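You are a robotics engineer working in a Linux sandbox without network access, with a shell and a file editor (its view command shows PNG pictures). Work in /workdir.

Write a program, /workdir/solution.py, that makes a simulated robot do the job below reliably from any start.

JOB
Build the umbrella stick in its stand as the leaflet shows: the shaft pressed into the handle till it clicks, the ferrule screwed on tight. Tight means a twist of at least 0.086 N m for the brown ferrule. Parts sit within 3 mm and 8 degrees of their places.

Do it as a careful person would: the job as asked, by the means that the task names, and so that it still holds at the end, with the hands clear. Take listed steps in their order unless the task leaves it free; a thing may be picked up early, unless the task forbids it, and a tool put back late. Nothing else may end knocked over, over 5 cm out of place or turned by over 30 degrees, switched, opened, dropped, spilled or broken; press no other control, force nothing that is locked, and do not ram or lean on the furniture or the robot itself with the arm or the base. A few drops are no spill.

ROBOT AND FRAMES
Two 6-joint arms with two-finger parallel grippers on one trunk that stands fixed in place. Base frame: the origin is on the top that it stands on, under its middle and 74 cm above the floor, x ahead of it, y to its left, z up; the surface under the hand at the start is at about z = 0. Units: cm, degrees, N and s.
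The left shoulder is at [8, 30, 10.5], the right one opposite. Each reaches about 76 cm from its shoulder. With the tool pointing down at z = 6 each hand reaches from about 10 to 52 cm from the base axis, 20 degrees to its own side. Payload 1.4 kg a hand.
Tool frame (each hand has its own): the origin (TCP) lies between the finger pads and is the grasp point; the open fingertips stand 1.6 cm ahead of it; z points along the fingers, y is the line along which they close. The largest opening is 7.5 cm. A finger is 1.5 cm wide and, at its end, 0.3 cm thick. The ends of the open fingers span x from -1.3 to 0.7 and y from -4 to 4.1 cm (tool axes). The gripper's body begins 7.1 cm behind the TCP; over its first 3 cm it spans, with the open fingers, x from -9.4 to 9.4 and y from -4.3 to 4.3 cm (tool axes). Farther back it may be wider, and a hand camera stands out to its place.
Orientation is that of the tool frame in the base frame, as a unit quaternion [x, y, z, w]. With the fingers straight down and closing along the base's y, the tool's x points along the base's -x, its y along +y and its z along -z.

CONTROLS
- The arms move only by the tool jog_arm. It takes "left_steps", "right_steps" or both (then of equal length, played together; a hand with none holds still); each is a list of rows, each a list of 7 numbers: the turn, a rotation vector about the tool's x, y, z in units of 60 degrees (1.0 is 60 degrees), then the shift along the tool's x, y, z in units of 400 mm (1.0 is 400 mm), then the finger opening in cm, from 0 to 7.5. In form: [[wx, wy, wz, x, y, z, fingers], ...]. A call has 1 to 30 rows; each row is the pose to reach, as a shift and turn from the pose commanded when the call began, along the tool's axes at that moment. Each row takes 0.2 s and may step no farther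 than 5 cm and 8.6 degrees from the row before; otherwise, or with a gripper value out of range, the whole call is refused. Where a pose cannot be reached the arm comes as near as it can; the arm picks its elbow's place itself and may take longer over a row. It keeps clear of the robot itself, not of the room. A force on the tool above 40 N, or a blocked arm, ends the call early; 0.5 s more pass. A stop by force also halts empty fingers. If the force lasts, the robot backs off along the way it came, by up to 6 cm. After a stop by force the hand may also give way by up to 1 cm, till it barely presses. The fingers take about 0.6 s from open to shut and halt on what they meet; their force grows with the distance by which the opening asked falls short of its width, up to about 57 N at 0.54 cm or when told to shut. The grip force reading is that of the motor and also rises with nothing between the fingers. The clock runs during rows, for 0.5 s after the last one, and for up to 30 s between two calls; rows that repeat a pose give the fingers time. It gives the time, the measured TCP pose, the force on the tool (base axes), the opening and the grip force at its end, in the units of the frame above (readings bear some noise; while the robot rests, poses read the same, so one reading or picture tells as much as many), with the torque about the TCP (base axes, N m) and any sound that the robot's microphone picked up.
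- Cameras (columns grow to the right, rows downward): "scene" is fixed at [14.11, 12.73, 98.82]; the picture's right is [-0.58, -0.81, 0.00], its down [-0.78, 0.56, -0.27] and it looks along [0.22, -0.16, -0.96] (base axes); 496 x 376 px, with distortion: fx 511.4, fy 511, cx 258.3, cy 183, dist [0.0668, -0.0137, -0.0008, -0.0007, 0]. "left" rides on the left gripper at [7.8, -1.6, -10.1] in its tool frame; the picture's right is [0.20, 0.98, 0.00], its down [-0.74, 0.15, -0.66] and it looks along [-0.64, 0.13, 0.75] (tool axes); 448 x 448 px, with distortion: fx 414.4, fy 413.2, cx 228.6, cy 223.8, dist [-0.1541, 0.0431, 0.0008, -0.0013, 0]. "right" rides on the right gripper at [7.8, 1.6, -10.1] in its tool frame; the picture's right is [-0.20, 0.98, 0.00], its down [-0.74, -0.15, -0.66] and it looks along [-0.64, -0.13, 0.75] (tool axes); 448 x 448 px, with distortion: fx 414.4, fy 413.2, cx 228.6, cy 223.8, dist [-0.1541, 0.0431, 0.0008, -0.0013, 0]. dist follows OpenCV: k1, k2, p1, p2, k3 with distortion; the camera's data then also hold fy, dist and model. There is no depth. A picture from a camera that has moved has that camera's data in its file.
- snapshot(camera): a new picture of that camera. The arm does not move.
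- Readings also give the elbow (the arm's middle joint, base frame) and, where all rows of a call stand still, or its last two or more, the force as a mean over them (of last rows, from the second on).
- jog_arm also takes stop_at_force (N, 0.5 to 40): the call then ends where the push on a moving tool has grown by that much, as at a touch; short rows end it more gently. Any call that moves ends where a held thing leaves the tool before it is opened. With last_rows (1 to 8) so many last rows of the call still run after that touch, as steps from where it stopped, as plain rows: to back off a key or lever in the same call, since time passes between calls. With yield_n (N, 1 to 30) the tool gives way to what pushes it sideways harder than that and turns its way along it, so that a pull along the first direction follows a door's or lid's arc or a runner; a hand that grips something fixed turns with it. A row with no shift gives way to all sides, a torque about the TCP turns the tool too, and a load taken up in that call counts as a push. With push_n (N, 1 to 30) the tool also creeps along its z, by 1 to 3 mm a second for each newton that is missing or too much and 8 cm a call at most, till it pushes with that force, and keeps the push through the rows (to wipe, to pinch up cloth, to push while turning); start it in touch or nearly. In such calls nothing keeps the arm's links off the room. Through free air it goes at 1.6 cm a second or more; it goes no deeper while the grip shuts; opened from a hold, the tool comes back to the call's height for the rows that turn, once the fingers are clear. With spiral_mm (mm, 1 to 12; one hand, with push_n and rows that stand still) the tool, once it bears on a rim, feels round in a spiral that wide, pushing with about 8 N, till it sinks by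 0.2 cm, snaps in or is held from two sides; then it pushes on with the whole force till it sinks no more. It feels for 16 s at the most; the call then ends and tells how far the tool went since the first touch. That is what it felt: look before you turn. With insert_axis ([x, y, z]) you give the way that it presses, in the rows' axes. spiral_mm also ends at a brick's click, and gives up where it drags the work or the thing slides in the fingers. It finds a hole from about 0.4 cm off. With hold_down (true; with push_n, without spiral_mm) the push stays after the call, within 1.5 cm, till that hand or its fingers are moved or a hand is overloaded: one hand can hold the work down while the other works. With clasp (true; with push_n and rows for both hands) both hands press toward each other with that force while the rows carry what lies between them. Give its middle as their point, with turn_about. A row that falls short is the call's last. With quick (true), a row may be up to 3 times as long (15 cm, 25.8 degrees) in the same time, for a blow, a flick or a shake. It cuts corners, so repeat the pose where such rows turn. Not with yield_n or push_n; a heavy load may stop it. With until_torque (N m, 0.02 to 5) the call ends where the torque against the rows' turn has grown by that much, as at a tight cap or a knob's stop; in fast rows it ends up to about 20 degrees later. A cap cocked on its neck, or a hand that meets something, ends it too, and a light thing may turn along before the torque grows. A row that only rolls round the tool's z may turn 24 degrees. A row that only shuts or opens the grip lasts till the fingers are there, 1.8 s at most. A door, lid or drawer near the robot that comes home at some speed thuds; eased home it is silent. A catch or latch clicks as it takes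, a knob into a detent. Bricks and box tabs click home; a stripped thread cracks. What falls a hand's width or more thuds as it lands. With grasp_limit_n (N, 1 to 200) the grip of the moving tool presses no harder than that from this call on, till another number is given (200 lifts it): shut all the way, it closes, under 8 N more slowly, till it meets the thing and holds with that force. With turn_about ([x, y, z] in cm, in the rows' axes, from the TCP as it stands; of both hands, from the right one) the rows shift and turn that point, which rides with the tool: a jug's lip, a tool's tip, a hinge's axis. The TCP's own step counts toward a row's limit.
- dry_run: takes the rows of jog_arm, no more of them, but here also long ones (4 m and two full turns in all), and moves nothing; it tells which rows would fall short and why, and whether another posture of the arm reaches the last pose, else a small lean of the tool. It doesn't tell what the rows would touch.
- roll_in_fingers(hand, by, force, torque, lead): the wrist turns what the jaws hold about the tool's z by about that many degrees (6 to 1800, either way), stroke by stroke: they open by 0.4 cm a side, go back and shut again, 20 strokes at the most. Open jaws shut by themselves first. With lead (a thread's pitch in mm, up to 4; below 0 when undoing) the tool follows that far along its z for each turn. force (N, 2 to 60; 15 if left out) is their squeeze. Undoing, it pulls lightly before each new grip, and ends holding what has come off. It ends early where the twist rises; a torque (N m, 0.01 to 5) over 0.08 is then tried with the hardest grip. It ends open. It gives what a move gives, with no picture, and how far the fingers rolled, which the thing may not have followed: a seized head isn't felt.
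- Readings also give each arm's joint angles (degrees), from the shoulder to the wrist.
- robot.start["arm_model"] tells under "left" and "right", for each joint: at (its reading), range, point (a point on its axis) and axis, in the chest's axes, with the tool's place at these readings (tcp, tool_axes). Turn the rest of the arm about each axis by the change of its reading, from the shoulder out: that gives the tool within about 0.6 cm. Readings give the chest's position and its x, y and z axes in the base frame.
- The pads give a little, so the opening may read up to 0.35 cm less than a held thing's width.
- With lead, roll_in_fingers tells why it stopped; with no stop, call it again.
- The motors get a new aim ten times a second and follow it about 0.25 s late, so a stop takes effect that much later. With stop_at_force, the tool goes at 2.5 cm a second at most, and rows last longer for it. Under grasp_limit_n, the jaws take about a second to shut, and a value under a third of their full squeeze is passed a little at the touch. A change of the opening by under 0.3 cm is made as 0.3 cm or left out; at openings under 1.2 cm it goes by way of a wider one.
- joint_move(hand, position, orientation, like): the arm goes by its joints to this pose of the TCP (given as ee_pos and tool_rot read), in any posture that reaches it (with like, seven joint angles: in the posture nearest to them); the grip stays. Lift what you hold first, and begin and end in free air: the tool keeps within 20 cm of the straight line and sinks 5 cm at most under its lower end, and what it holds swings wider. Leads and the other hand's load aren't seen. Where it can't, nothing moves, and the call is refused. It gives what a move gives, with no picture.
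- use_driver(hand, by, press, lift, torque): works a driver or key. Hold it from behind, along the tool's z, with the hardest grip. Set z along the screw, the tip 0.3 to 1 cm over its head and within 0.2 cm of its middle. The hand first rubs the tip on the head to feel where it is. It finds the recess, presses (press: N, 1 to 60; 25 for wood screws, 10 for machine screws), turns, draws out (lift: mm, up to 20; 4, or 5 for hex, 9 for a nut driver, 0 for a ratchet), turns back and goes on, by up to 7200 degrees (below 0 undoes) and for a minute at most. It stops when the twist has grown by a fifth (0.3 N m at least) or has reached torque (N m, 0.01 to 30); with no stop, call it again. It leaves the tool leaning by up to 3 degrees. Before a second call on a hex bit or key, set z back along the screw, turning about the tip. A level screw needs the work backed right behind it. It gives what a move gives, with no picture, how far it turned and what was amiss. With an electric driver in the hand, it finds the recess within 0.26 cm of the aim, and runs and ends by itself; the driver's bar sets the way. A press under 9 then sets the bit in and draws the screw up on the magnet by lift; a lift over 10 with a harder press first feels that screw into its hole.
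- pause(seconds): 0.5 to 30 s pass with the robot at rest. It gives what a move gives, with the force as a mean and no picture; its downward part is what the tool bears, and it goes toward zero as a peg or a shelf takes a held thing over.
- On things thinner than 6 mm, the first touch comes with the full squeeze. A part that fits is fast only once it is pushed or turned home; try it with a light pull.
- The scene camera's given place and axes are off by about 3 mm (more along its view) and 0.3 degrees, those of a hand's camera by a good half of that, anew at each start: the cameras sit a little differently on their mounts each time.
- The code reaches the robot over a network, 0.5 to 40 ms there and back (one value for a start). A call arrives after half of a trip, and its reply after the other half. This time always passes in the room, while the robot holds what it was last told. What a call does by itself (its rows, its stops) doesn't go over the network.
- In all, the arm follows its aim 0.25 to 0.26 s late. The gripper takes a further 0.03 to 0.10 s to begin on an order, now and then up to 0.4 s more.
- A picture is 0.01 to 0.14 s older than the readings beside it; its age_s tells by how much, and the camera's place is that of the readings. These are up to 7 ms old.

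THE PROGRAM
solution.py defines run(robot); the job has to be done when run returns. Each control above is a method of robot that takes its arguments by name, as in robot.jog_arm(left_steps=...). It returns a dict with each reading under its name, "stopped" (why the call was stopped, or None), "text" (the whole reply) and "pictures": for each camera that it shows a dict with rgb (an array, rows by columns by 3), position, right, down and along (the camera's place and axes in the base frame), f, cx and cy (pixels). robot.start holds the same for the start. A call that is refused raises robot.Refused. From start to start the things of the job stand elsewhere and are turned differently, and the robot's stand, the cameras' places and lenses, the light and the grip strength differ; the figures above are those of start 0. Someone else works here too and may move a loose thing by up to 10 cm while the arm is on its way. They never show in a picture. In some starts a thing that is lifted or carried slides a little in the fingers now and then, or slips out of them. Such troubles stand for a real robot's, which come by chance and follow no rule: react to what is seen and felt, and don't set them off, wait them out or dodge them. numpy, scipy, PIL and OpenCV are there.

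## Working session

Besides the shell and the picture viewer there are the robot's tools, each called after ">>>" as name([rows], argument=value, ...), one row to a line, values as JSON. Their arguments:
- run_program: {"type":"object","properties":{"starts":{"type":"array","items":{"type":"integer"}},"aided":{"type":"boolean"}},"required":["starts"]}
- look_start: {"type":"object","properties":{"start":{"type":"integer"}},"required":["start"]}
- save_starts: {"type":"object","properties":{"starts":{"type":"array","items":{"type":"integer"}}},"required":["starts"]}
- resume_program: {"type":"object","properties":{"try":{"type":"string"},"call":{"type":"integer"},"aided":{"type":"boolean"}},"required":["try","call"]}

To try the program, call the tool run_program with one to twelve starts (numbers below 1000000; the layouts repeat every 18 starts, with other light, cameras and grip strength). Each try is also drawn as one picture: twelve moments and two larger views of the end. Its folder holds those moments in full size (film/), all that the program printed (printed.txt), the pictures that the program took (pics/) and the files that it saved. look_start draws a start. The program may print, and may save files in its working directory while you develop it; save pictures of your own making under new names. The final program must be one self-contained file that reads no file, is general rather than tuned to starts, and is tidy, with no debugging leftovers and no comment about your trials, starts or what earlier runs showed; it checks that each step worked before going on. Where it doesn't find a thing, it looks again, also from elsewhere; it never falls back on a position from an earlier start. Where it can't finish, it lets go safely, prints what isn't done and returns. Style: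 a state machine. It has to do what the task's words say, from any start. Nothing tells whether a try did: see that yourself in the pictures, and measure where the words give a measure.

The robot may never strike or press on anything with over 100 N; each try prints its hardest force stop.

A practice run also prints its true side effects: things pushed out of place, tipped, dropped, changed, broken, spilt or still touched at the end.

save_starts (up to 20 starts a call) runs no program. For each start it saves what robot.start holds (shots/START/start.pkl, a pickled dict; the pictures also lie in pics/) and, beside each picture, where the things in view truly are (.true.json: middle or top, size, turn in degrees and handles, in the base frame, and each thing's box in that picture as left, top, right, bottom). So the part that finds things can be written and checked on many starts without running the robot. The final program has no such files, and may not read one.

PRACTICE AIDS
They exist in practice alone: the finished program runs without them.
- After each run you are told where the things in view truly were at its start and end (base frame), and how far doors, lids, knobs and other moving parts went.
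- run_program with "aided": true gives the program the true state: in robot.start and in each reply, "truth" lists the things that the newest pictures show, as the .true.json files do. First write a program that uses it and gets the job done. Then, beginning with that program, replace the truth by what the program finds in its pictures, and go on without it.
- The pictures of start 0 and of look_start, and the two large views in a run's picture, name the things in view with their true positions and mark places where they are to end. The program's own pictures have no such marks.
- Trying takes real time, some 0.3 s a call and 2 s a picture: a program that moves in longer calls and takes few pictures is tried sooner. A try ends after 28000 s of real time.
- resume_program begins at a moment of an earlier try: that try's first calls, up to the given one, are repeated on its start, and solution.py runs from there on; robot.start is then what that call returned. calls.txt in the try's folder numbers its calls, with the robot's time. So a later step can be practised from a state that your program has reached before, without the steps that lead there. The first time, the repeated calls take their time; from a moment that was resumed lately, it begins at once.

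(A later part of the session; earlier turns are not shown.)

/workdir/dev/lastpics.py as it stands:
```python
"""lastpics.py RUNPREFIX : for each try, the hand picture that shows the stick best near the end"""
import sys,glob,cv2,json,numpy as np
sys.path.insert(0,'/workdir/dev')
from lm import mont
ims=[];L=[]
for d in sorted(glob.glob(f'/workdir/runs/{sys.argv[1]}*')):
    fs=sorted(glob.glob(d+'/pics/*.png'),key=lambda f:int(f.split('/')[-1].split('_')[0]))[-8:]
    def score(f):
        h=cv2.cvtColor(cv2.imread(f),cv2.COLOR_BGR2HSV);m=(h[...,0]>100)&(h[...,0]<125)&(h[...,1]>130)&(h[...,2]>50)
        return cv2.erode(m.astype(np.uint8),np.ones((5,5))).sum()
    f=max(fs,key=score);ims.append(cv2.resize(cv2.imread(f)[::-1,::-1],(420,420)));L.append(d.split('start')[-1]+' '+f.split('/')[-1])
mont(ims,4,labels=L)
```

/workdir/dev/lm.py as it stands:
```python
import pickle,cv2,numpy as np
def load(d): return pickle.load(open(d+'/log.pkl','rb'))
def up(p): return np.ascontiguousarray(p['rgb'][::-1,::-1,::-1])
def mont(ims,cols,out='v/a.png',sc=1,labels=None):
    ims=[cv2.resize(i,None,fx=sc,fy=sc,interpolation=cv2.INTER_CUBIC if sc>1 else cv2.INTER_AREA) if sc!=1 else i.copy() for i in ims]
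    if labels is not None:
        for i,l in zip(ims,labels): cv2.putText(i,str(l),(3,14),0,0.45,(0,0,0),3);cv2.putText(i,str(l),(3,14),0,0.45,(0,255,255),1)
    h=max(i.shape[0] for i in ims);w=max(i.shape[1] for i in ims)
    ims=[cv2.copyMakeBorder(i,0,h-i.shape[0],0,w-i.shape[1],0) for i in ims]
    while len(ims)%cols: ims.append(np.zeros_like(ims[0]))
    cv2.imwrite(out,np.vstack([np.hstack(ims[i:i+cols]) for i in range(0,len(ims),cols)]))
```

>>> run_program(starts=[421,439,457,453,436,437,438,440,441,442,443,444], aided=true)

```text
start 421: the program ran to its end; ended at 1449 s after 838 calls; force stops 0; side effects: none; picture: runs/039_start421/film.png
truly, at the start (base frame, cm): square blue handle middle [34.9, 15.6, 2.4], turned 165.0 degrees; yellow tip cup middle [22.7, -8.1, 1.8], turned -160.0 degrees; slim runner middle [49.2, -19.3, 2.2], turned -174.0 degrees; white stop sleeve middle [45.0, 3.2, 1.1], turned 115.0 degrees; top notch middle [29.9, 7.5, 0.8], turned 171.0 degrees; green felt washer middle [32.5, -7.0, 2.1], turned -78.0 degrees; red rosette middle [28.4, 26.7, 2.1], turned -106.0 degrees; silver top cap middle [21.0, -15.6, 2.3], turned -78.0 degrees; short shaft middle [40.9, 23.2, 9.7], turned -106.0 degrees; brown ferrule middle [40.9, -6.5, 1.9], turned 28.0 degrees; red upper shell middle [40.8, -31.0, 1.8], turned -90.0 degrees; teal upper shell middle [40.8, -25.5, 1.8], turned -90.0 degrees; yellow upper shell middle [40.8, -36.5, 1.8], turned -90.0 degrees; shell board middle [35.0, -31.0, 0.5], turned -90.0 degrees; teal lower shell middle [29.6, -31.0, 1.7], turned -90.0 degrees; yellow lower shell middle [29.6, -25.5, 1.7], turned -90.0 degrees
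truly, at the end (base frame, cm): square blue handle middle [35.0, 4.5, 3.6], turned 89.0 degrees; yellow tip cup middle [34.9, 4.5, 7.3], turned -167.0 degrees; slim runner middle [34.9, 4.6, 11.5], turned -130.0 degrees; white stop sleeve middle [35.0, 4.6, 14.8], turned 123.0 degrees; top notch middle [35.0, 4.5, 18.0], turned 134.0 degrees; green felt washer middle [35.0, 4.5, 18.8], turned -72.0 degrees; red rosette middle [35.0, 4.5, 19.0], turned -133.0 degrees; silver top cap middle [34.9, 4.5, 19.6], turned -62.0 degrees; short shaft middle [35.0, 4.5, 12.6], turned -108.0 degrees; brown ferrule middle [35.0, 4.5, 21.9], turned -6.0 degrees; red lower shell middle [29.6, -36.5, 1.7], turned -90.0 degrees; teal lower shell middle [29.6, -31.0, 1.7], turned -90.0 degrees; yellow upper shell middle [40.8, -36.5, 1.8], turned -90.0 degrees; shell board middle [35.0, -31.0, 0.5], turned -90.0 degrees; yellow lower shell middle [29.6, -25.5, 1.7], turned -90.0 degrees; red upper shell middle [40.8, -31.0, 1.8], turned -90.0 degrees
Survey: the hands' cameras do not agree with the picture from above.
Ferrule: twist 0.15 N m.
The umbrella stick is built.

start 439: the program ran to its end; ended at 1322 s after 783 calls; force stops 0; side effects: none; picture: runs/039_start439/film.png
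truly, at the start (base frame, cm): square blue handle middle [34.9, 15.6, 2.4], turned 165.0 degrees; yellow tip cup middle [22.7, -8.1, 1.8], turned -160.0 degrees; buffer spring middle [20.9, 8.4, 1.3], turned 108.0 degrees; slim runner middle [49.2, -19.3, 2.2], turned -174.0 degrees; white stop sleeve middle [45.0, 3.2, 1.1], turned 115.0 degrees; top notch middle [29.9, 7.5, 0.8], turned 171.0 degrees; green felt washer middle [32.5, -7.0, 2.1], turned -78.0 degrees; red rosette middle [28.4, 26.7, 2.1], turned -106.0 degrees; silver top cap middle [21.0, -15.6, 2.3], turned -78.0 degrees; short shaft middle [40.9, 23.2, 9.7], turned -106.0 degrees; brown ferrule middle [40.9, -6.5, 1.9], turned 28.0 degrees; red upper shell middle [40.8, -31.0, 1.8], turned -90.0 degrees; teal upper shell middle [40.8, -25.5, 1.8], turned -90.0 degrees; yellow upper shell middle [40.8, -36.5, 1.8], turned -90.0 degrees; shell board middle [35.0, -31.0, 0.5], turned -90.0 degrees; teal lower shell middle [29.6, -31.0, 1.7], turned -90.0 degrees
truly, at the end (base frame, cm): square blue handle middle [35.0, 4.5, 3.6], turned 90.0 degrees; yellow tip cup middle [35.0, 4.4, 7.3], turned -166.0 degrees; buffer spring middle [35.0, 4.5, 8.0], turned 90.0 degrees; slim runner middle [35.0, 4.5, 11.5], turned -140.0 degrees; white stop sleeve middle [35.0, 4.4, 14.8], turned 125.0 degrees; top notch middle [35.0, 4.5, 18.0], turned 149.0 degrees; green felt washer middle [35.0, 4.4, 18.8], turned -77.0 degrees; red rosette middle [35.0, 4.4, 19.0], turned -137.0 degrees; silver top cap middle [35.0, 4.5, 19.6], turned -53.0 degrees; short shaft middle [35.0, 4.5, 12.6], turned -112.0 degrees; brown ferrule middle [35.0, 4.5, 21.9], turned -4.0 degrees; red lower shell middle [29.6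, -36.5, 1.7], turned -90.0 degrees; teal lower shell middle [29.6, -31.0, 1.7], turned -90.0 degrees; yellow upper shell middle [40.8, -36.5, 1.8], turned -90.0 degrees; shell board middle [35.0, -31.0, 0.5], turned -90.0 degrees; yellow lower shell middle [29.6, -25.5, 1.7], turned -90.0 degrees
Notch: a straight move is out of reach.
Notch: it sits in the fingers so that it cannot be brought to the stand.
Ferrule: twist 0.16 N m.
The umbrella stick is built.

start 457: the program ran to its end; ended at 1386 s after 849 calls; force stops 0; side effects: none; picture: runs/039_start457/film.png
truly, at the start (base frame, cm): square blue handle middle [34.9, 15.6, 2.4], turned 165.0 degrees; yellow tip cup middle [22.7, -8.1, 1.8], turned -160.0 degrees; buffer spring middle [20.9, 8.4, 1.3], turned 108.0 degrees; slim runner middle [49.2, -19.3, 2.2], turned -174.0 degrees; white stop sleeve middle [45.0, 3.2, 1.1], turned 115.0 degrees; top notch middle [29.9, 7.5, 0.8], turned 171.0 degrees; green felt washer middle [32.5, -7.0, 2.1], turned -78.0 degrees; red rosette middle [28.4, 26.7, 2.1], turned -106.0 degrees; silver top cap middle [21.0, -15.6, 2.3], turned -78.0 degrees; short shaft middle [40.9, 23.2, 9.7], turned -106.0 degrees; brown ferrule middle [40.9, -6.5, 1.9], turned 28.0 degrees; red upper shell middle [40.8, -31.0, 1.8], turned -90.0 degrees; teal upper shell middle [40.8, -25.5, 1.8], turned -90.0 degrees; yellow upper shell middle [40.8, -36.5, 1.8], turned -90.0 degrees; shell board middle [35.0, -31.0, 0.5], turned -90.0 degrees; yellow lower shell middle [29.6, -25.5, 1.7], turned -90.0 degrees
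truly, at the end (base frame, cm): square blue handle middle [35.0, 4.5, 3.6], turned 90.0 degrees; yellow tip cup middle [35.0, 4.5, 7.3], turned -149.0 degrees; slim runner middle [35.1, 4.5, 11.5], turned -140.0 degrees; white stop sleeve middle [35.1, 4.5, 14.8], turned 126.0 degrees; red rosette middle [35.0, 4.5, 19.0], turned -135.0 degrees; silver top cap middle [35.1, 4.6, 19.6], turned -70.0 degrees; brown ferrule middle [35.0, 4.5, 21.9], turned 2.0 degrees; red lower shell middle [29.6, -36.5, 1.7], turned -90.0 degrees; teal lower shell middle [29.6, -31.0, 1.7], turned -90.0 degrees; yellow lower shell middle [29.6, -25.5, 1.7], turned -90.0 degrees; shell board middle [35.0, -31.0, 0.5], turned -90.0 degrees; yellow upper shell middle [40.8, -36.5, 1.8], turned -90.0 degrees; red upper shell middle [40.8, -31.0, 1.8], turned -90.0 degrees; teal upper shell middle [40.8, -25.5, 1.8], turned -90.0 degrees; peg board middle [33.8, 22.0, 2.0], turned -106.0 degrees; peg board middle [26.7, -11.3, 1.1], turned -78.0 degrees
Ferrule: twist 0.17 N m.
The umbrella stick is built.

start 453: the program ran to its end; ended at 1300 s after 792 calls; force stops 0; side effects: none; picture: runs/039_start453/film.png
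truly, at the start (base frame, cm): square blue handle middle [44.7, 22.8, 2.8], turned -80.0 degrees; yellow tip cup middle [22.8, -11.6, 1.8], turned 158.0 degrees; buffer spring middle [29.5, 23.6, 1.3], turned 160.0 degrees; slim runner middle [16.5, 4.9, 2.2], turned -10.0 degrees; white stop sleeve middle [45.0, 0.2, 1.1], turned 134.0 degrees; top notch middle [31.3, 29.2, 0.7], turned -32.0 degrees; green felt washer middle [31.7, -11.6, 2.1], turned -81.0 degrees; red rosette middle [23.3, 15.5, 2.1], turned -91.0 degrees; silver top cap middle [19.8, -19.6, 2.3], turned -81.0 degrees; short shaft middle [36.3, 15.3, 9.7], turned -91.0 degrees; brown ferrule middle [42.9, 8.7, 1.9], turned 47.0 degrees; teal upper shell middle [35.8, -30.5, 1.8], turned -90.0 degrees; red upper shell middle [35.8, -36.0, 1.8], turned -90.0 degrees; yellow upper shell middle [35.8, -41.5, 1.8], turned -90.0 degrees; shell board middle [30.0, -36.0, 0.5], turned -90.0 degrees; yellow lower shell middle [24.6, -30.5, 1.7], turned -90.0 degrees
truly, at the end (base frame, cm): square blue handle middle [30.0, -0.5, 3.6], turned 177.0 degrees; yellow tip cup middle [29.9, -0.6, 7.3], turned 166.0 degrees; buffer spring middle [29.9, -0.5, 8.0], turned 151.0 degrees; slim runner middle [30.0, -0.5, 11.5], turned -33.0 degrees; white stop sleeve middle [30.0, -0.5, 14.8], turned 148.0 degrees; top notch middle [30.0, -0.5, 18.0], turned -96.0 degrees; green felt washer middle [30.0, -0.5, 18.8], turned -91.0 degrees; red rosette middle [30.0, -0.5, 19.0], turned -122.0 degrees; silver top cap middle [30.0, -0.5, 19.6], turned -82.0 degrees; short shaft middle [30.0, -0.5, 12.6], turned -83.0 degrees; brown ferrule middle [30.0, -0.5, 21.9], turned -14.0 degrees; red lower shell middle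 [24.6, -41.5, 1.7], turned -90.0 degrees; teal lower shell middle [24.6, -36.0, 1.7], turned -90.0 degrees; yellow upper shell middle [35.8, -41.5, 1.8], turned -90.0 degrees; shell board middle [30.0, -36.0, 0.5], turned -90.0 degrees; yellow lower shell middle [24.6, -30.5, 1.7], turned -90.0 degrees
Ferrule: twist 0.14 N m.
The umbrella stick is built.

start 436: the program ran to its end; ended at 1244 s after 803 calls; force stops 0; side effects: none; picture: runs/039_start436/film.png
truly, at the start (base frame, cm): square blue handle middle [49.2, -15.2, 2.8], turned -52.0 degrees; yellow tip cup middle [46.3, 6.6, 0.9], turned -35.0 degrees; buffer spring middle [13.3, 16.7, 1.3], turned 123.0 degrees; slim runner middle [35.9, 0.6, 3.0], turned 163.0 degrees; white stop sleeve middle [10.8, -3.2, 1.1], turned 64.0 degrees; top notch middle [20.3, 2.0, 0.7], turned -49.0 degrees; green felt washer middle [41.5, -7.5, 2.1], turned -90.0 degrees; red rosette middle [34.7, 25.3, 2.1], turned -94.0 degrees; silver top cap middle [28.5, -13.5, 2.3], turned -90.0 degrees; short shaft middle [47.6, 24.3, 9.7], turned -94.0 degrees; brown ferrule middle [28.1, 9.2, 1.9], turned -43.0 degrees; red upper shell middle [40.8, -31.0, 1.8], turned -90.0 degrees; teal upper shell middle [40.8, -25.5, 1.8], turned -90.0 degrees; peg board middle [40.9, 21.8, 2.0], turned -94.0 degrees; yellow upper shell middle [40.8, -36.5, 1.8], turned -90.0 degrees; shell board middle [35.0, -31.0, 0.5], turned -90.0 degrees
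truly, at the end (base frame, cm): square blue handle middle [35.0, 4.5, 3.6], turned -2.0 degrees; yellow tip cup middle [35.0, 4.5, 7.3], turned -51.0 degrees; slim runner middle [35.0, 4.5, 11.5], turned 116.0 degrees; white stop sleeve middle [35.0, 4.5, 14.8], turned 102.0 degrees; red rosette middle [35.0, 4.5, 19.0], turned -127.0 degrees; silver top cap middle [35.0, 4.5, 19.6], turned -88.0 degrees; brown ferrule middle [35.0, 4.5, 21.9], turned -92.0 degrees; red lower shell middle [29.6, -36.5, 1.7], turned -90.0 degrees; teal lower shell middle [29.6, -31.0, 1.7], turned -90.0 degrees; yellow lower shell middle [29.6, -25.5, 1.7], turned -90.0 degrees; shell board middle [35.0, -31.0, 0.5], turned -90.0 degrees; yellow upper shell middle [40.8, -36.5, 1.8], turned -90.0 degrees; red upper shell middle [40.8, -31.0, 1.8], turned -90.0 degrees; teal upper shell middle [40.8, -25.5, 1.8], turned -90.0 degrees; peg board middle [40.8, 21.8, 2.0], turned -94.0 degrees; button board middle [35.0, -74.0, 1.0], turned -90.0 degrees
Ferrule: twist 0.15 N m.
The umbrella stick is built.

start 437: the program ran to its end; ended at 1237 s after 740 calls; force stops 0; side effects: none; picture: runs/039_start437/film.png
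truly, at the start (base frame, cm): square blue handle middle [42.8, 33.5, 2.8], turned -49.0 degrees; yellow tip cup middle [10.0, -4.1, 0.9], turned -59.0 degrees; buffer spring middle [24.2, 32.9, 1.3], turned 67.0 degrees; slim runner middle [27.2, 0.6, 2.2], turned 7.0 degrees; white stop sleeve middle [20.1, -2.8, 1.1], turned 55.0 degrees; top notch middle [22.9, 6.3, 0.7], turned 108.0 degrees; green felt washer middle [41.5, -7.5, 2.1], turned -90.0 degrees; red rosette middle [24.0, 22.2, 2.1], turned -95.0 degrees; silver top cap middle [28.5, -13.5, 2.3], turned -90.0 degrees; short shaft middle [37.0, 21.2, 9.7], turned -95.0 degrees; brown ferrule middle [43.4, -19.6, 1.9], turned -27.0 degrees; red upper shell middle [40.8, -31.0, 1.8], turned -90.0 degrees; teal upper shell middle [40.8, -25.5, 1.8], turned -90.0 degrees; yellow upper shell middle [40.8, -36.5, 1.8], turned -90.0 degrees; shell board middle [35.0, -31.0, 0.5], turned -90.0 degrees; teal lower shell middle [29.6, -31.0, 1.7], turned -90.0 degrees
truly, at the end (base frame, cm): square blue handle middle [35.0, 4.5, 3.6], turned -90.0 degrees; yellow tip cup middle [35.0, 4.4, 7.3], turned -122.0 degrees; slim runner middle [35.0, 4.4, 11.5], turned 10.0 degrees; white stop sleeve middle [35.0, 4.4, 14.8], turned 83.0 degrees; top notch middle [35.0, 4.5, 18.0], turned 92.0 degrees; green felt washer middle [35.0, 4.5, 18.8], turned -99.0 degrees; red rosette middle [35.0, 4.5, 19.0], turned -128.0 degrees; silver top cap middle [35.0, 4.5, 19.6], turned -82.0 degrees; short shaft middle [35.0, 4.5, 12.6], turned -114.0 degrees; brown ferrule middle [35.0, 4.5, 21.9], turned -48.0 degrees; red lower shell middle [29.6, -36.5, 1.7], turned -90.0 degrees; teal lower shell middle [29.6,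 -31.0, 1.7], turned -90.0 degrees; shell board middle [35.0, -31.0, 0.5], turned -90.0 degrees; yellow upper shell middle [40.8, -36.5, 1.8], turned -90.0 degrees; yellow lower shell middle [29.6, -25.5, 1.7], turned -90.0 degrees; red upper shell middle [40.8, -31.0, 1.8], turned -90.0 degrees
Ferrule: twist 0.18 N m.
The umbrella stick is built.

start 438: the program ran to its end; ended at 1307 s after 872 calls; force stops 0; side effects: none; picture: runs/039_start438/film.png
truly, at the start (base frame, cm): square blue handle middle [41.8, -1.0, 2.8], turned 168.0 degrees; yellow tip cup middle [48.0, 3.3, 0.9], turned -74.0 degrees; slim runner middle [49.1, -16.7, 2.2], turned -132.0 degrees; white stop sleeve middle [27.5, -8.9, 1.1], turned 2.0 degrees; top notch middle [23.5, -4.6, 0.7], turned -107.0 degrees; green felt washer middle [37.8, -14.7, 2.1], turned -86.0 degrees; red rosette middle [31.4, 19.4, 2.1], turned -94.0 degrees; silver top cap middle [25.2, -21.5, 2.3], turned -86.0 degrees; short shaft middle [44.3, 18.5, 9.7], turned -94.0 degrees; brown ferrule middle [49.4, -2.3, 1.9], turned -173.0 degrees; teal upper shell middle [40.8, -30.5, 1.8], turned -90.0 degrees; red upper shell middle [40.8, -36.0, 1.8], turned -90.0 degrees; shell board middle [35.0, -36.0, 0.5], turned -90.0 degrees; yellow lower shell middle [29.6, -30.5, 1.7], turned -90.0 degrees; yellow upper shell middle [40.8, -41.5, 1.8], turned -90.0 degrees; teal lower shell middle [29.6, -36.0, 1.7], turned -90.0 degrees
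truly, at the end (base frame, cm): square blue handle middle [35.0, -0.5, 3.6], turned 90.0 degrees; yellow tip cup middle [35.0, -0.5, 7.3], turned -80.0 degrees; slim runner middle [35.0, -0.5, 11.5], turned -107.0 degrees; white stop sleeve middle [35.0, -0.5, 14.8], turned 19.0 degrees; top notch middle [35.0, -0.5, 18.0], turned -98.0 degrees; green felt washer middle [35.1, -0.5, 18.8], turned -93.0 degrees; red rosette middle [35.1, -0.5, 19.0], turned -122.0 degrees; silver top cap middle [35.1, -0.5, 19.6], turned -75.0 degrees; short shaft middle [35.0, -0.5, 12.6], turned -94.0 degrees; brown ferrule middle [35.0, -0.5, 21.9], turned 152.0 degrees; red lower shell middle [29.6, -41.5, 1.7], turned -90.0 degrees; teal lower shell middle [29.6, -36.0, 1.7], turned -90.0 degrees; yellow lower shell middle [29.6, -30.5, 1.7], turned -90.0 degrees; shell board middle [35.0, -36.0, 0.5], turned -90.0 degrees; yellow upper shell middle [40.8, -41.5, 1.8], turned -90.0 degrees; red upper shell middle [40.8, -36.0, 1.8], turned -90.0 degrees
Ferrule: twist 0.15 N m.
The umbrella stick is built.

start 440: the program ran to its end; ended at 1316 s after 822 calls; force stops 0; side effects: none; picture: runs/039_start440/film.png
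truly, at the start (base frame, cm): square blue handle middle [39.0, 30.1, 2.8], turned -107.0 degrees; yellow tip cup middle [19.1, -3.0, 0.9], turned -143.0 degrees; buffer spring middle [12.6, 14.6, 1.3], turned -178.0 degrees; slim runner middle [47.5, 19.8, 2.2], turned -7.0 degrees; white stop sleeve middle [19.5, 12.8, 1.1], turned -67.0 degrees; top notch middle [46.7, 6.6, 0.7], turned -157.0 degrees; green felt washer middle [44.8, -9.1, 2.1], turned -90.0 degrees; red rosette middle [27.2, 22.0, 2.1], turned -92.0 degrees; silver top cap middle [31.8, -15.0, 2.3], turned -90.0 degrees; short shaft middle [40.2, 21.5, 9.7], turned -92.0 degrees; brown ferrule middle [37.6, -0.2, 2.7], turned -45.0 degrees; red upper shell middle [40.8, -31.0, 1.8], turned -90.0 degrees; teal upper shell middle [40.8, -25.5, 1.8], turned -90.0 degrees; yellow upper shell middle [40.8, -36.5, 1.8], turned -90.0 degrees; shell board middle [35.0, -31.0, 0.5], turned -90.0 degrees; teal lower shell middle [29.6, -31.0, 1.7], turned -90.0 degrees
truly, at the end (base frame, cm): square blue handle middle [35.0, 4.5, 3.6], turned -90.0 degrees; yellow tip cup middle [35.0, 4.5, 7.3], turned -103.0 degrees; slim runner middle [35.1, 4.5, 11.5], turned -28.0 degrees; white stop sleeve middle [35.1, 4.5, 14.8], turned -80.0 degrees; red rosette middle [35.1, 4.5, 19.0], turned -120.0 degrees; silver top cap middle [35.1, 4.5, 19.6], turned -87.0 degrees; brown ferrule middle [35.1, 4.5, 21.9], turned -134.0 degrees; red lower shell middle [29.6, -36.5, 1.7], turned -90.0 degrees; teal lower shell middle [29.6, -31.0, 1.7], turned -90.0 degrees; yellow upper shell middle [40.8, -36.5, 1.8], turned -90.0 degrees; shell board middle [35.0, -31.0, 0.5], turned -90.0 degrees; yellow lower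 shell middle [29.6, -25.5, 1.7], turned -90.0 degrees; red upper shell middle [40.8, -31.0, 1.8], turned -90.0 degrees; teal upper shell middle [40.8, -25.5, 1.8], turned -90.0 degrees; peg board middle [33.6, 18.7, 2.0], turned -93.0 degrees; button board middle [35.0, -74.0, 1.0], turned -90.0 degrees
Ferrule: twist 0.14 N m.
The umbrella stick is built.

start 441: the program ran to its end; ended at 1341 s after 815 calls; force stops 0; side effects: none; picture: runs/039_start441/film.png
truly, at the start (base frame, cm): square blue handle middle [17.4, 22.0, 2.8], turned -167.0 degrees; yellow tip cup middle [47.6, 1.8, 0.9], turned -166.0 degrees; buffer spring middle [32.0, 28.1, 1.3], turned 66.0 degrees; slim runner middle [49.4, 16.3, 2.2], turned 121.0 degrees; white stop sleeve middle [14.1, -9.8, 1.1], turned 141.0 degrees; top notch middle [20.8, 5.9, 0.7], turned 78.0 degrees; green felt washer middle [38.8, -11.3, 2.1], turned -80.0 degrees; red rosette middle [29.2, 20.3, 2.1], turned -92.0 degrees; silver top cap middle [27.1, -19.6, 2.3], turned -80.0 degrees; short shaft middle [42.2, 19.7, 9.7], turned -92.0 degrees; brown ferrule middle [27.3, -0.9, 1.9], turned 160.0 degrees; teal upper shell middle [40.8, -30.5, 1.8], turned -90.0 degrees; red upper shell middle [40.8, -36.0, 1.8], turned -90.0 degrees; shell board middle [35.0, -36.0, 0.5], turned -90.0 degrees; yellow lower shell middle [29.6, -30.5, 1.7], turned -90.0 degrees; yellow upper shell middle [40.8, -41.5, 1.8], turned -90.0 degrees
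truly, at the end (base frame, cm): square blue handle middle [35.0, -0.5, 3.6], turned 91.0 degrees; yellow tip cup middle [35.0, -0.6, 7.3], turned -177.0 degrees; slim runner middle [35.0, -0.5, 11.5], turned 89.0 degrees; white stop sleeve middle [35.0, -0.5, 14.8], turned 169.0 degrees; top notch middle [35.1, -0.5, 18.0], turned 54.0 degrees; green felt washer middle [35.1, -0.5, 18.8], turned -93.0 degrees; red rosette middle [35.0, -0.5, 19.0], turned -132.0 degrees; silver top cap middle [35.1, -0.5, 19.6], turned -99.0 degrees; short shaft middle [35.0, -0.5, 12.6], turned -114.0 degrees; brown ferrule middle [35.0, -0.5, 21.9], turned 154.0 degrees; red lower shell middle [29.6, -41.5, 1.7], turned -90.0 degrees; teal lower shell middle [29.6, -36.0, 1.7], turned -90.0 degrees; yellow lower shell middle [29.6, -30.5, 1.7], turned -90.0 degrees; shell board middle [35.0, -36.0, 0.5], turned -90.0 degrees; yellow upper shell middle [40.8, -41.5, 1.8], turned -90.0 degrees; red upper shell middle [40.8, -36.0, 1.8], turned -90.0 degrees
Ferrule: twist 0.16 N m.
The umbrella stick is built.

start 442: the program ran to its end; ended at 1270 s after 784 calls; force stops 0; side effects: none; picture: runs/039_start442/film.png
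truly, at the start (base frame, cm): square blue handle middle [44.1, -0.1, 2.8], turned -101.0 degrees; yellow tip cup middle [28.5, 9.0, 0.9], turned -2.0 degrees; buffer spring middle [23.1, 6.1, 1.3], turned -90.0 degrees; slim runner middle [49.8, -3.5, 2.2], turned 135.0 degrees; white stop sleeve middle [30.1, -4.2, 1.1], turned 124.0 degrees; top notch middle [10.2, 13.4, 0.7], turned 154.0 degrees; green felt washer middle [36.1, -8.0, 2.1], turned -89.0 degrees; red rosette middle [29.8, 22.9, 2.1], turned -80.0 degrees; silver top cap middle [23.2, -14.3, 2.3], turned -89.0 degrees; short shaft middle [42.6, 25.1, 9.7], turned -80.0 degrees; brown ferrule middle [42.9, 4.6, 1.9], turned 40.0 degrees; red upper shell middle [40.8, -31.0, 1.8], turned -90.0 degrees; teal upper shell middle [40.8, -25.5, 1.8], turned -90.0 degrees; yellow upper shell middle [40.8, -36.5, 1.8], turned -90.0 degrees; shell board middle [35.0, -31.0, 0.5], turned -90.0 degrees; teal lower shell middle [29.6, -31.0, 1.7], turned -90.0 degrees
truly, at the end (base frame, cm): square blue handle middle [35.0, 4.5, 3.6], turned -90.0 degrees; yellow tip cup middle [34.9, 4.5, 7.3], turned -22.0 degrees; buffer spring middle [34.9, 4.5, 8.0], turned -103.0 degrees; slim runner middle [34.9, 4.4, 11.5], turned 149.0 degrees; white stop sleeve middle [35.0, 4.4, 14.8], turned 134.0 degrees; red rosette middle [35.0, 4.5, 19.0], turned -101.0 degrees; silver top cap middle [35.0, 4.4, 19.6], turned -67.0 degrees; brown ferrule middle [35.0, 4.5, 21.9], turned -17.0 degrees; red lower shell middle [29.6, -36.5, 1.7], turned -90.0 degrees; teal lower shell middle [29.6, -31.0, 1.7], turned -90.0 degrees; yellow lower shell middle [29.6, -25.5, 1.7], turned -90.0 degrees; shell board middle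 [35.0, -31.0, 0.5], turned -90.0 degrees; yellow upper shell middle [40.8, -36.5, 1.8], turned -90.0 degrees; red upper shell middle [40.8, -31.0, 1.8], turned -90.0 degrees; teal upper shell middle [40.8, -25.5, 1.8], turned -90.0 degrees; peg board middle [36.7, 21.1, 2.0], turned -80.0 degrees
Cup: it is not where it was seen.
Ferrule: twist 0.16 N m.
The umbrella stick is built.

start 443: the program ran to its end; ended at 1225 s after 743 calls; force stops 0; side effects: none; picture: runs/039_start443/film.png
truly, at the start (base frame, cm): square blue handle middle [15.2, 24.4, 2.8], turned 146.0 degrees; yellow tip cup middle [17.9, 6.7, 0.9], turned 61.0 degrees; buffer spring middle [27.9, 14.7, 2.2], turned 17.0 degrees; slim runner middle [29.6, -3.7, 3.0], turned 5.0 degrees; white stop sleeve middle [43.3, -9.5, 1.1], turned -71.0 degrees; top notch middle [32.2, 7.2, 0.7], turned -130.0 degrees; green felt washer middle [34.5, -15.9, 2.1], turned -100.0 degrees; red rosette middle [23.7, 20.5, 2.1], turned -87.0 degrees; silver top cap middle [20.6, -19.7, 2.3], turned -100.0 degrees; short shaft middle [36.7, 21.1, 9.7], turned -87.0 degrees; brown ferrule middle [40.4, -4.5, 1.9], turned 33.0 degrees; teal upper shell middle [35.8, -30.5, 1.8], turned -90.0 degrees; red upper shell middle [35.8, -36.0, 1.8], turned -90.0 degrees; yellow upper shell middle [35.8, -41.5, 1.8], turned -90.0 degrees; shell board middle [30.0, -36.0, 0.5], turned -90.0 degrees; peg board middle [30.3, 17.8, 2.0], turned -87.0 degrees
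truly, at the end (base frame, cm): square blue handle middle [30.0, -0.5, 3.6], turned 179.0 degrees; yellow tip cup middle [30.1, -0.6, 7.3], turned 40.0 degrees; buffer spring middle [30.0, -0.6, 8.0], turned 9.0 degrees; slim runner middle [30.0, -0.5, 11.5], turned -30.0 degrees; white stop sleeve middle [30.0, -0.5, 14.8], turned -44.0 degrees; red rosette middle [30.0, -0.5, 19.0], turned -126.0 degrees; silver top cap middle [30.1, -0.5, 19.6], turned -96.0 degrees; brown ferrule middle [30.0, -0.5, 21.9], turned 7.0 degrees; red lower shell middle [24.6, -41.5, 1.7], turned -90.0 degrees; teal lower shell middle [24.6, -36.0, 1.7], turned -90.0 degrees; yellow upper shell middle [35.8, -41.5, 1.8], turned -90.0 degrees; shell board middle [30.0, -36.0, 0.5], turned -90.0 degrees; yellow lower shell middle [24.6, -30.5, 1.7], turned -90.0 degrees; red upper shell middle [35.8, -36.0, 1.8], turned -90.0 degrees; teal upper shell middle [35.8, -30.5, 1.8], turned -90.0 degrees; peg board middle [27.6, -17.8, 1.1], turned -100.0 degrees
Ferrule: twist 0.12 N m.
The umbrella stick is built.

start 444: the program ran to its end; ended at 1496 s after 866 calls; force stops 0; side effects: none; picture: runs/039_start444/film.png
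truly, at the start (base frame, cm): square blue handle middle [42.0, 9.2, 2.8], turned -2.0 degrees; yellow tip cup middle [44.1, 3.2, 0.9], turned -12.0 degrees; buffer spring middle [19.2, 17.6, 1.3], turned 178.0 degrees; slim runner middle [24.9, -4.2, 2.2], turned 119.0 degrees; white stop sleeve middle [50.2, -10.0, 1.1], turned 152.0 degrees; top notch middle [25.4, 18.6, 0.7], turned 66.0 degrees; green felt washer middle [45.9, -9.1, 2.1], turned -91.0 degrees; red rosette middle [33.4, 22.6, 2.1], turned -85.0 degrees; silver top cap middle [32.9, -15.0, 2.3], turned -91.0 degrees; short shaft middle [46.4, 23.8, 9.7], turned -85.0 degrees; brown ferrule middle [50.0, -0.9, 1.9], turned -106.0 degrees; red upper shell middle [40.8, -31.0, 1.8], turned -90.0 degrees; teal upper shell middle [40.8, -25.5, 1.8], turned -90.0 degrees; yellow upper shell middle [40.8, -36.5, 1.8], turned -90.0 degrees; peg board middle [40.2, 20.3, 2.0], turned -85.0 degrees; shell board middle [35.0, -31.0, 0.5], turned -90.0 degrees
truly, at the end (base frame, cm): square blue handle middle [35.0, 4.5, 3.6], turned 1.0 degrees; yellow tip cup middle [35.0, 4.6, 7.3], turned 1.0 degrees; buffer spring middle [35.0, 4.5, 8.0], turned 157.0 degrees; slim runner middle [34.9, 4.5, 11.5], turned 139.0 degrees; white stop sleeve middle [35.0, 4.5, 14.8], turned -168.0 degrees; red lower shell middle [29.6, -36.5, 1.7], turned -90.0 degrees; teal lower shell middle [29.6, -31.0, 1.7], turned -90.0 degrees; yellow upper shell middle [40.8, -36.5, 1.8], turned -90.0 degrees; shell board middle [35.0, -31.0, 0.5], turned -90.0 degrees; yellow lower shell middle [29.6, -25.5, 1.7], turned -90.0 degrees; red upper shell middle [40.8, -31.0, 1.8], turned -90.0 degrees; teal upper shell middle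 [40.8, -25.5, 1.8], turned -90.0 degrees; peg board middle [40.0, 20.4, 2.0], turned -85.0 degrees; button board middle [35.0, -74.0, 1.0], turned -90.0 degrees; peg board middle [39.4, -12.1, 1.1], turned -91.0 degrees; handle leaflet middle [63.4, -52.5, 13.3], turned -90.0 degrees
Ferrule: twist 0.13 N m.
The umbrella stick is built.
```

```bash
cd /workdir; grep -n -E "fixture|calibrated|TROUBLE" runs/039_start421/log.txt | cut -c1-250 | head -14; echo; grep -n -E "TROUBLE" -B7 -A3 runs/039_start439/log.txt | cut -c1-230 | head -40; tail -12 runs/039_start444/log.txt | cut -c1-260; python dev/lastpics.py 039 | head
```

```text
2:[8 16s] fixture stand 0.92 [34.5   4.25  0.  ] 0 2
3:[8 16s] fixture board 1 0.9 [ 26.31 -11.52   0.  ] 12 2
4:[8 16s] fixture board 2 0.78 [33.71 21.93  0.  ] 162 2
6:[53 107s] calibrated 22 4960 [array([ 1.87,  0.45, -0.54, -4.58, -1.57,  0.53]), array([-2.36,  0.91, -0.59,  2.57,  1.76,  2.14])] [-1.38 -0.6   0.  ] [array([35.44,  3.04]), array([ 26.57, -12.17]), array([34.18, 20.21])]
7:[53 107s] TROUBLE the hands' cameras do not agree with the picture from above 
10:[56 127s] fixture stand 0.92 [34.5   4.25  0.  ] 0 2
11:[106 216s] fixture stand 0.92 [35.16  2.98  0.  ] 177 10
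12:[106 216s] fixture board 1 0.9 [ 26.31 -11.52   0.  ] 12 2
13:[106 216s] fixture board 1 0.88 [ 26.41 -12.47   0.  ] 9 10
14:[106 216s] fixture board 2 0.77 [33.71 21.93  0.  ] 162 2
15:[106 216s] fixture board 2 0.73 [35.14 20.67  0.  ] 162 10
17:[152 333s] calibrated 22 5384 [array([ 1.76,  0.1 , -0.46, -4.32, -1.66,  0.48]), array([-2.1 ,  0.67, -0.49,  2.65,  1.67,  2.2 ])] [-0.73 -0.83  0.  ] [array([35.31,  3.24]), array([ 26.41, -12.01]), array([34.81, 20.85])]

206-[382 651s] grasp left True 7.5 lean 38 world 38 az -8 open 4.1 [30.4   6.3   0.21]
207-[387 662s] glance 63 0.48 [ 0.01 -0.04  0.01] [-0.    0.   -0.61] <29.9 7.5 0.8 t13 y171>
208-[390 666s] glance 64 0.46 [-0.   -0.   -0.01] [ 0.    0.   -0.71] <29.9 7.5 0.8 t13 y171>
209-[393 671s] gripped 2.34 8.8
210-[395 675s] lifted 65 2.34 0.64 <29.8 7.3 5.6 t14 y172>
211-[395 675s] == THREAD notch
212-[399 684s] measure 66 0.52 held [-0.31 -0.04  0.34] -13.8 target [-0.03  0.01  0.02] [ 0.1 -0.4] rel [ 0.34 -0.42 23.52] tilt 14.2 <35.2 4.2 24.2 t14 y140>
213:[399 684s] TROUBLE a straight move is out of reach 
214-[399 684s] == RECOVER notch
215-[401 693s] == THREAD notch
216:[401 693s] TROUBLE it sits in the fingers so that it cannot be brought to the stand 
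217-[401 693s] == RECOVER notch
218-[402 696s] == SET_ASIDE notch
219-[402 696s] resting place [22.  0.  0.] [-0. -0.  1.] 24.26473689048799
[809 1389s] stroke 8 [0.09 0.08 0.1  0.1 ] 0.09 11.4 <35.4 4.4 22.0 t1 y-161> <35.2 4.4 12.6 t1 y-123>
[818 1407s] stroke 36 [0.05 0.08 0.1  0.08] 0.075 35.4 <35.5 4.4 22.0 t2 y109> <35.3 4.4 12.6 t2 y-122>
[827 1424s] stroke 36 [0.1  0.05 0.07 0.11] 0.083 34.7 <35.4 4.3 21.9 t1 y19> <35.2 4.4 12.6 t1 y-122>
[836 1442s] stroke 36 [0.08 0.12 0.06 0.14] 0.098 34.8 <35.5 4.4 21.9 t1 y-70> <35.2 4.4 12.6 t1 y-123>
[845 1459s] stroke 36 [0.14 0.31 0.24 0.2 ] 0.222 35.1 <34.9 4.4 21.9 t0 y-121> <35.0 4.4 12.6 t0 y-126>
[854 1477s] stroke 36 [0.18 0.19 0.19 0.23] 0.196 32.8 <34.9 4.5 21.9 t0 y-127> <34.9 4.5 12.6 t0 y-127>
[855 1478s] twists [ 0.   -0.01 -0.    0.01  0.13  0.11]
[860 1485s] turned back <35.0 4.5 21.9 t0 y-116> <35.0 4.5 12.6 t0 y-116>
[862 1490s] == CHECK ferrule
[864 1490s] on stand 20.03 [0.   0.55] 122 <35.0 4.5 21.9 t0 y-116> <35.0 4.5 3.6 t0 y1>
[864 1490s] == NEXT ferrule
[864 1490s] == FINISH ferrule
```

```bash
cd /workdir && cat src/h_plan.py | cut -c1-140; sed -n 286,298p src/i_job.py | cut -c1-150
```

```text
# ------------------------------------------------------------------------------ planning grasps

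TIP = np.array([0.15, 0.0, 1.6])        # the middle of the fingers' end edge, in the tool frame
SOCKET_RIM, HANDLE_TOP, SHAFT_STEP, SHAFT_TIP = 3.25, 6.4, 17.3, 21.33      # heights in the stand

# In the leaflet's order: the fingertips' height on the part, its width there, the squeeze (N), the height of its seat.
Part = collections.namedtuple("Part", "grip width squeeze seat")
PARTS = {"handle": Part(3.6, 3.0, 25, 0.8), "shaft": Part(4.8, 0.77, 200, 3.83), "cup": Part(0.8, 3.8, 8, 6.42),
         "spring": Part(1.8, 1.2, 8, 6.7), "runner": Part(3.2, 2.26, 9, 9.3), "sleeve": Part(1.35, 1.36, 10, 13.7),
         "notch": Part(0.65, 2.36, 12, 17.32), "washer": Part(-0.25, 2.8, 7, 18.62),
         "rosette": Part(-0.25, 3.72, 7, 18.92), "cap": Part(-0.25, 3.2, 8, 19.22),
         "ferrule": Part(1.2, 1.6, 12, 20.03)}
LIFT = collections.defaultdict(lambda: 5.0, shaft=9.0)       # how far a part is lifted before it is carried off
HOVER = collections.defaultdict(lambda: 2.2, shaft=4.5)      # how high it arrives over what it goes into or onto
MOUTHS = collections.defaultdict(lambda: SHAFT_TIP, handle=SOCKET_RIM, shaft=HANDLE_TOP)
REVERSIBLE = ("spring", "sleeve", "washer", "rosette")
CAPSIZING = ("cup", "runner", "notch", "cap")                # these may come to rest the wrong way up
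Grasp = collections.namedtuple("Grasp", "arm hold opening rise approach")


def hold_on(name, azimuth, lean, depth=0.0, flat=False):
    """A tool pose in a part's own frame. A disc that lies flat is taken with the fingertips' lower corners."""
    rotation = leaning(azimuth, lean)
    beyond, height = 0.7 if name == "shaft" else 0.25, PARTS[name].grip
    if flat:
        beyond, height = 0.55 * np.cos(rad(lean)) - 0.12, 0.55 * np.sin(rad(lean)) + 0.1
    return pose(spin(2, azimuth) @ (beyond, 0, height) - rotation @ (TIP - depth * UP), rotation)


def release_pose(held, place):
    """The tool pose that sets a held part at a place; a little higher if fingertips or camera would meet the table."""
    tool = place @ inverse(held.place)
    heights = carry(tool, [TIP - (0.6, 0, 0), TIP + (0.6, 0, 0), CAMERA_BALLS[-1, :3] * [1, 0, 1]])[:, 2]
    return moved(tool, UP * max(0.0, *((0.45, 0.45, 2.1) - heights)))


def lean_of(tool):
    """The fingers' lean from straight down, below zero when the camera's side is up."""
    return deg(np.arctan2(-tool[2, 0], -tool[2, 2]))


def azimuth_of(tool):
    return heading(np.cross(tool[:3, 1], UP))


def backward(tool):
    """The shift that draws open fingers away from round the stick."""
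    return -5 * unit(np.cross(tool[:3, 1], UP)) + 0.5 * UP


def squared_up(thing):
    """Turns a part's frame within its symmetry, so that its y axis is as level as can be and it points upward."""
    place = thing.place
    if thing.name in REVERSIBLE and place[2, 2] < -0.3:
        place = place @ turning_over(thing)
    yaw = heading(place[2, :2]) if abs(place[2, 2]) < 0.995 else 0.0
    return place @ pose(rotation=spin(2, 90 * round(yaw / 90) if thing.name == "handle" else yaw))


class Planner:
    """Chooses how to take a part so that it can be brought to its place."""

    def __init__(self, rig, bench):
        self.rig, self.bench = rig, bench

    def reaches(self, arm, tools, opening, skip=(), margin=2.5):
        """The arm's gaps at some tool poses with the other arm parked, or None if one is out of reach."""
        motors = [arm.chain.motors(tool, margin) for tool in tools]
        if any(q is None for q in motors):
            return None
        partner = self.bench.parked(self.rig.other(arm))
        return np.min(self.rig.gaps(arm, np.array(motors), skip, opening, False, partner), 0)

    def stance(self, arm, name, hold, caution=1.0):
        """The part's upright pose over the stand, at height zero, in which an arm brings it to its seat best."""
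        stand, seat = self.bench.things["stand"].place, PARTS[name].seat
        heights = seat if name in ("handle", "shaft") else max(seat, 10.0), MOUTHS[name] + HOVER[name]
        radial = heading(stand[:3, 3] - arm.chain.base) - azimuth_of(hold)
        yaws = radial + np.array([0, 12, -12, 25, -25, 40, -40, 55, -55])
        if name == "handle":
            yaws = sorted(heading(stand[:3, 0]) + np.arange(4) * 90, key=lambda yaw: abs(wrap(yaw - radial)))[:2]
        for yaw in yaws:
            place = pose(stand[:3, 3], spin(2, yaw))
            gaps = self.reaches(arm, [moved(place, UP * z) @ hold for z in heights], PARTS[name].width + 1,
                                ("stick", "later", "stand", name), 4 * caution)
            if gaps is not None and gaps.min() > 0.8 * caution:
                return place
        return None

    def holds(self, thing, direct):
        """Ways to take a part, each with a cost: direct ones suit its way onto the stick, the others only lift it."""
        name, place = thing.name, squared_up(thing)
        lying, inverted, flat = bool(abs(place[2, 2]) < 0.5), place[2, 2] < -0.5, self.bench.lies_flat(thing)
        frames = [place] + [place @ turning_over(thing)] * (lying and name in REVERSIBLE)
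        azimuths = range(0, 360, 90 if name == "handle" or lying else 12)
        if inverted:
            leans = {} if direct else {-35: 0, -29: 1, 0: 4, 30: 4}
        elif lying and direct:
            leans = {60: 0, 56: 0.3, 64: 0.6, 72: 1.2, 80: 1.8, 90: 2.4}
        elif lying:
            leans = {way * lean: 1 + abs(lean - 90) / 50 for lean in (75, 90, 105, 120, 132) for way in (1, -1)}
            leans[56] = 0
        elif direct:
            leans = {57: 0, 60: 0.5, 54: 0.5} if name == "shaft" else {38: flat, 32: 0.6, 44: 0.6 + flat}
        else:
            leans = {15: 0, 30: 0.3, 0: 0.5, -8: 0.8, -15: 1, -28: 1.5, 45: 1.5, 58: 2}
        depths = (0.3, 0, -0.2) if lying else (0,) if flat else (0, -0.25)
        for frame, azimuth, lean, depth in itertools.product(frames, azimuths, leans, depths):
            hold = hold_on(name, azimuth, lean, depth, flat)
            if inverted:
                hold = turning_over(thing) @ moved(hold, UP * (0.5 - PARTS[name].grip))
            tool = frame @ hold
            if -36 < lean_of(tool) < 62 and abs(tool[2, 1]) < 0.3:
                yield leans[lean] + 4 * abs(tool[2, 1]) - 3 * depth, frame, hold

    def grasp(self, thing, direct=True, least=0.1):
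        """The best grasp of a part that leaves a least gap, or None. Sets the part's frame to suit."""
        name, options = thing.name, []
        self.bench.mind_clutter(middle_of(thing))
        for (cost, frame, hold), arm in itertools.product(self.holds(thing, direct), self.rig.arms):
            q = arm.chain.motors(frame @ hold, 4.0)
            if q is not None:
                options.append((cost + (q[5] / 70) ** 2 + 8 / arm.chain.room(q), arm, frame, hold))
        skip = [name] + {"handle": ["later"], "shaft": ["holder"]}.get(name, [])
        skip += ["stick"] * self.bench.is_mounted(thing)
        sunk = self.bench.support(name, middle_of(thing)) - carry(thing.place, thing.shape.points)[:, 2].min()
        best, fits = None, {}
        for cost, arm, frame, hold in sorted(options, key=lambda option: option[0]):
            if best is not None and cost > best[0]:
                break
            tool = moved(frame @ hold, UP * max(sunk, 0.0))
            rise = -5.5 * tool[:3, 2] + UP if name == "shaft" and frame[2, 2] > 0.5 else 4.5 * UP - 2 * tool[:3, 2]
            for spare in (1.7, 1.0):
                opening = PARTS[name].width + spare
                tools = [moved(tool, rise * share) for share in (0, 0.18, 0.55, 1)] + [moved(tool, LIFT[name] * UP)]
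                gaps = self.reaches(arm, tools, opening, skip)
                if gaps is None or gaps.min() < least:
                    continue
                key = arm.hand, round(lean_of(hold))
                if direct and key not in fits:
                    fits[key] = self.stance(arm, name, hold) is not None
                total = cost + 5 * max(0, 1.0 - gaps[1:].min()) + 6 * max(0, 0.25 - gaps[0]) + 1.7 - spare
                if fits.get(key, True) and (best is None or total < best[0]):
                    roomy = self.reaches(arm, tools[2:4], OPEN, skip).min() > 1.2
                    best = total, frame, Grasp(arm, hold, opening, rise, OPEN if roomy else opening)
        if best is None:
            return None
        thing.place = best[1]
        return best[2]

    def will_be_free(self, thing):
        """Whether a hand will get at a part when the stick stands."""
        self.rig.obstacles["later"] = [prism(self.bench.things["stand"].place, radius=2.0, top=SHAFT_TIP)]
        try:
            return self.grasp(thing.at(thing.place)) is not None
        finally:
            del self.rig.obstacles["later"]

    def free_spots(self):
        """Places on the bare table with room all round, the roomiest first."""
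        grid = np.mgrid[14:49:2, -24:33:2, 0:1].reshape(3, -1).T.astype(float)
        grid = grid[self.bench.open_table(grid, 5.0)]
        others = [p for key, group in self.rig.obstacles.items() if key != "clutter" for p in group]
        others += [prism(pose(cell), radius=1.3, top=3) for cell in self.bench.clutter]
        others.append(prism(self.bench.things["stand"].place, radius=7, top=SHAFT_TIP))
        room, spots = prism_distance(grid, others).min(1), []
        for k in np.argsort(0.05 * norm(grid - (30, 0, 0), axis=1) - np.minimum(room, 6)):
            if room[k] > 2.5 and all(norm(grid[k] - spot) > 3 for spot in spots):
                spots.append(grid[k])
        return spots[:12]

    def resting_place(self, arm):
        """Where to put the held part down, upright if it can be done, so that it can be taken for mounting.

        A part that was upside down is let go on its side, from where it topples; failing that, it is only moved.
        """
        held, fallback, upright = arm.load, None, lean_of(inverse(arm.load.place))
        leans = [lean for lean in (upright, upright - 90 * np.sign(upright), wrap(upright + 180)) if -37 < lean < 62]
        leans = [61, 55] if 135 < upright < 160 else leans
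        for lean, spot in itertools.product(leans, self.free_spots()):
            self.bench.mind_clutter(spot)
            for swerve in sorted(range(-165, 181, 45 if lean == upright else 15), key=abs):
                rotation = leaning(heading(spot - arm.chain.base) + swerve, lean) @ held.place[:3, :3]
                centre = spot - UP * ((held.shape.points - held.shape.middle) @ rotation[2]).min()
                place = pose(centre - rotation @ held.shape.middle, rotation)
                tool = release_pose(held, place)
                gaps = self.reaches(arm, [tool, moved(tool, 6 * UP)], PARTS[held.name].width + 1.4)
                if gaps is not None and gaps.min() > 0.1:
                    fallback = place if fallback is None else fallback
                    if all(self.will_be_free(Thing(held.name, moved(place, rotation=spin(2, error), about=centre)))
                           for error in (0, -9, 9)):
                        return place
        if fallback is None:
            raise Trouble("there is no room to put it down")
        return fallback
        self.check_hold()
        views = [rig.snapshot(self.arm), rig.snapshot(rig.other(self.arm))]
        before = held.place, target.place  #DBG
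        target.shape.middle = UP * self.height()
        score = track(views, held, target, reach)
        rig.log("measure", _record("measure", views, [held, target]), round(score, 2), "held", held.place[:3, 3] - before[0][:3, 3], turn_of(held.plac
                "rel", carry(inverse(target.place), self.foot()), "tilt %.1f" % angle_between((self.arm.tool @ held.place)[:3, 2], target.place[:3, 2]
        if score < 0.12:
            raise Trouble("it is not to be seen in the fingers")
        if norm((target.place - self.bench.things["stand"].place) @ [*target.shape.middle, 1]) > 1.6:
            raise Trouble("the cameras lost sight of the stick")

    def course(self, point):
```

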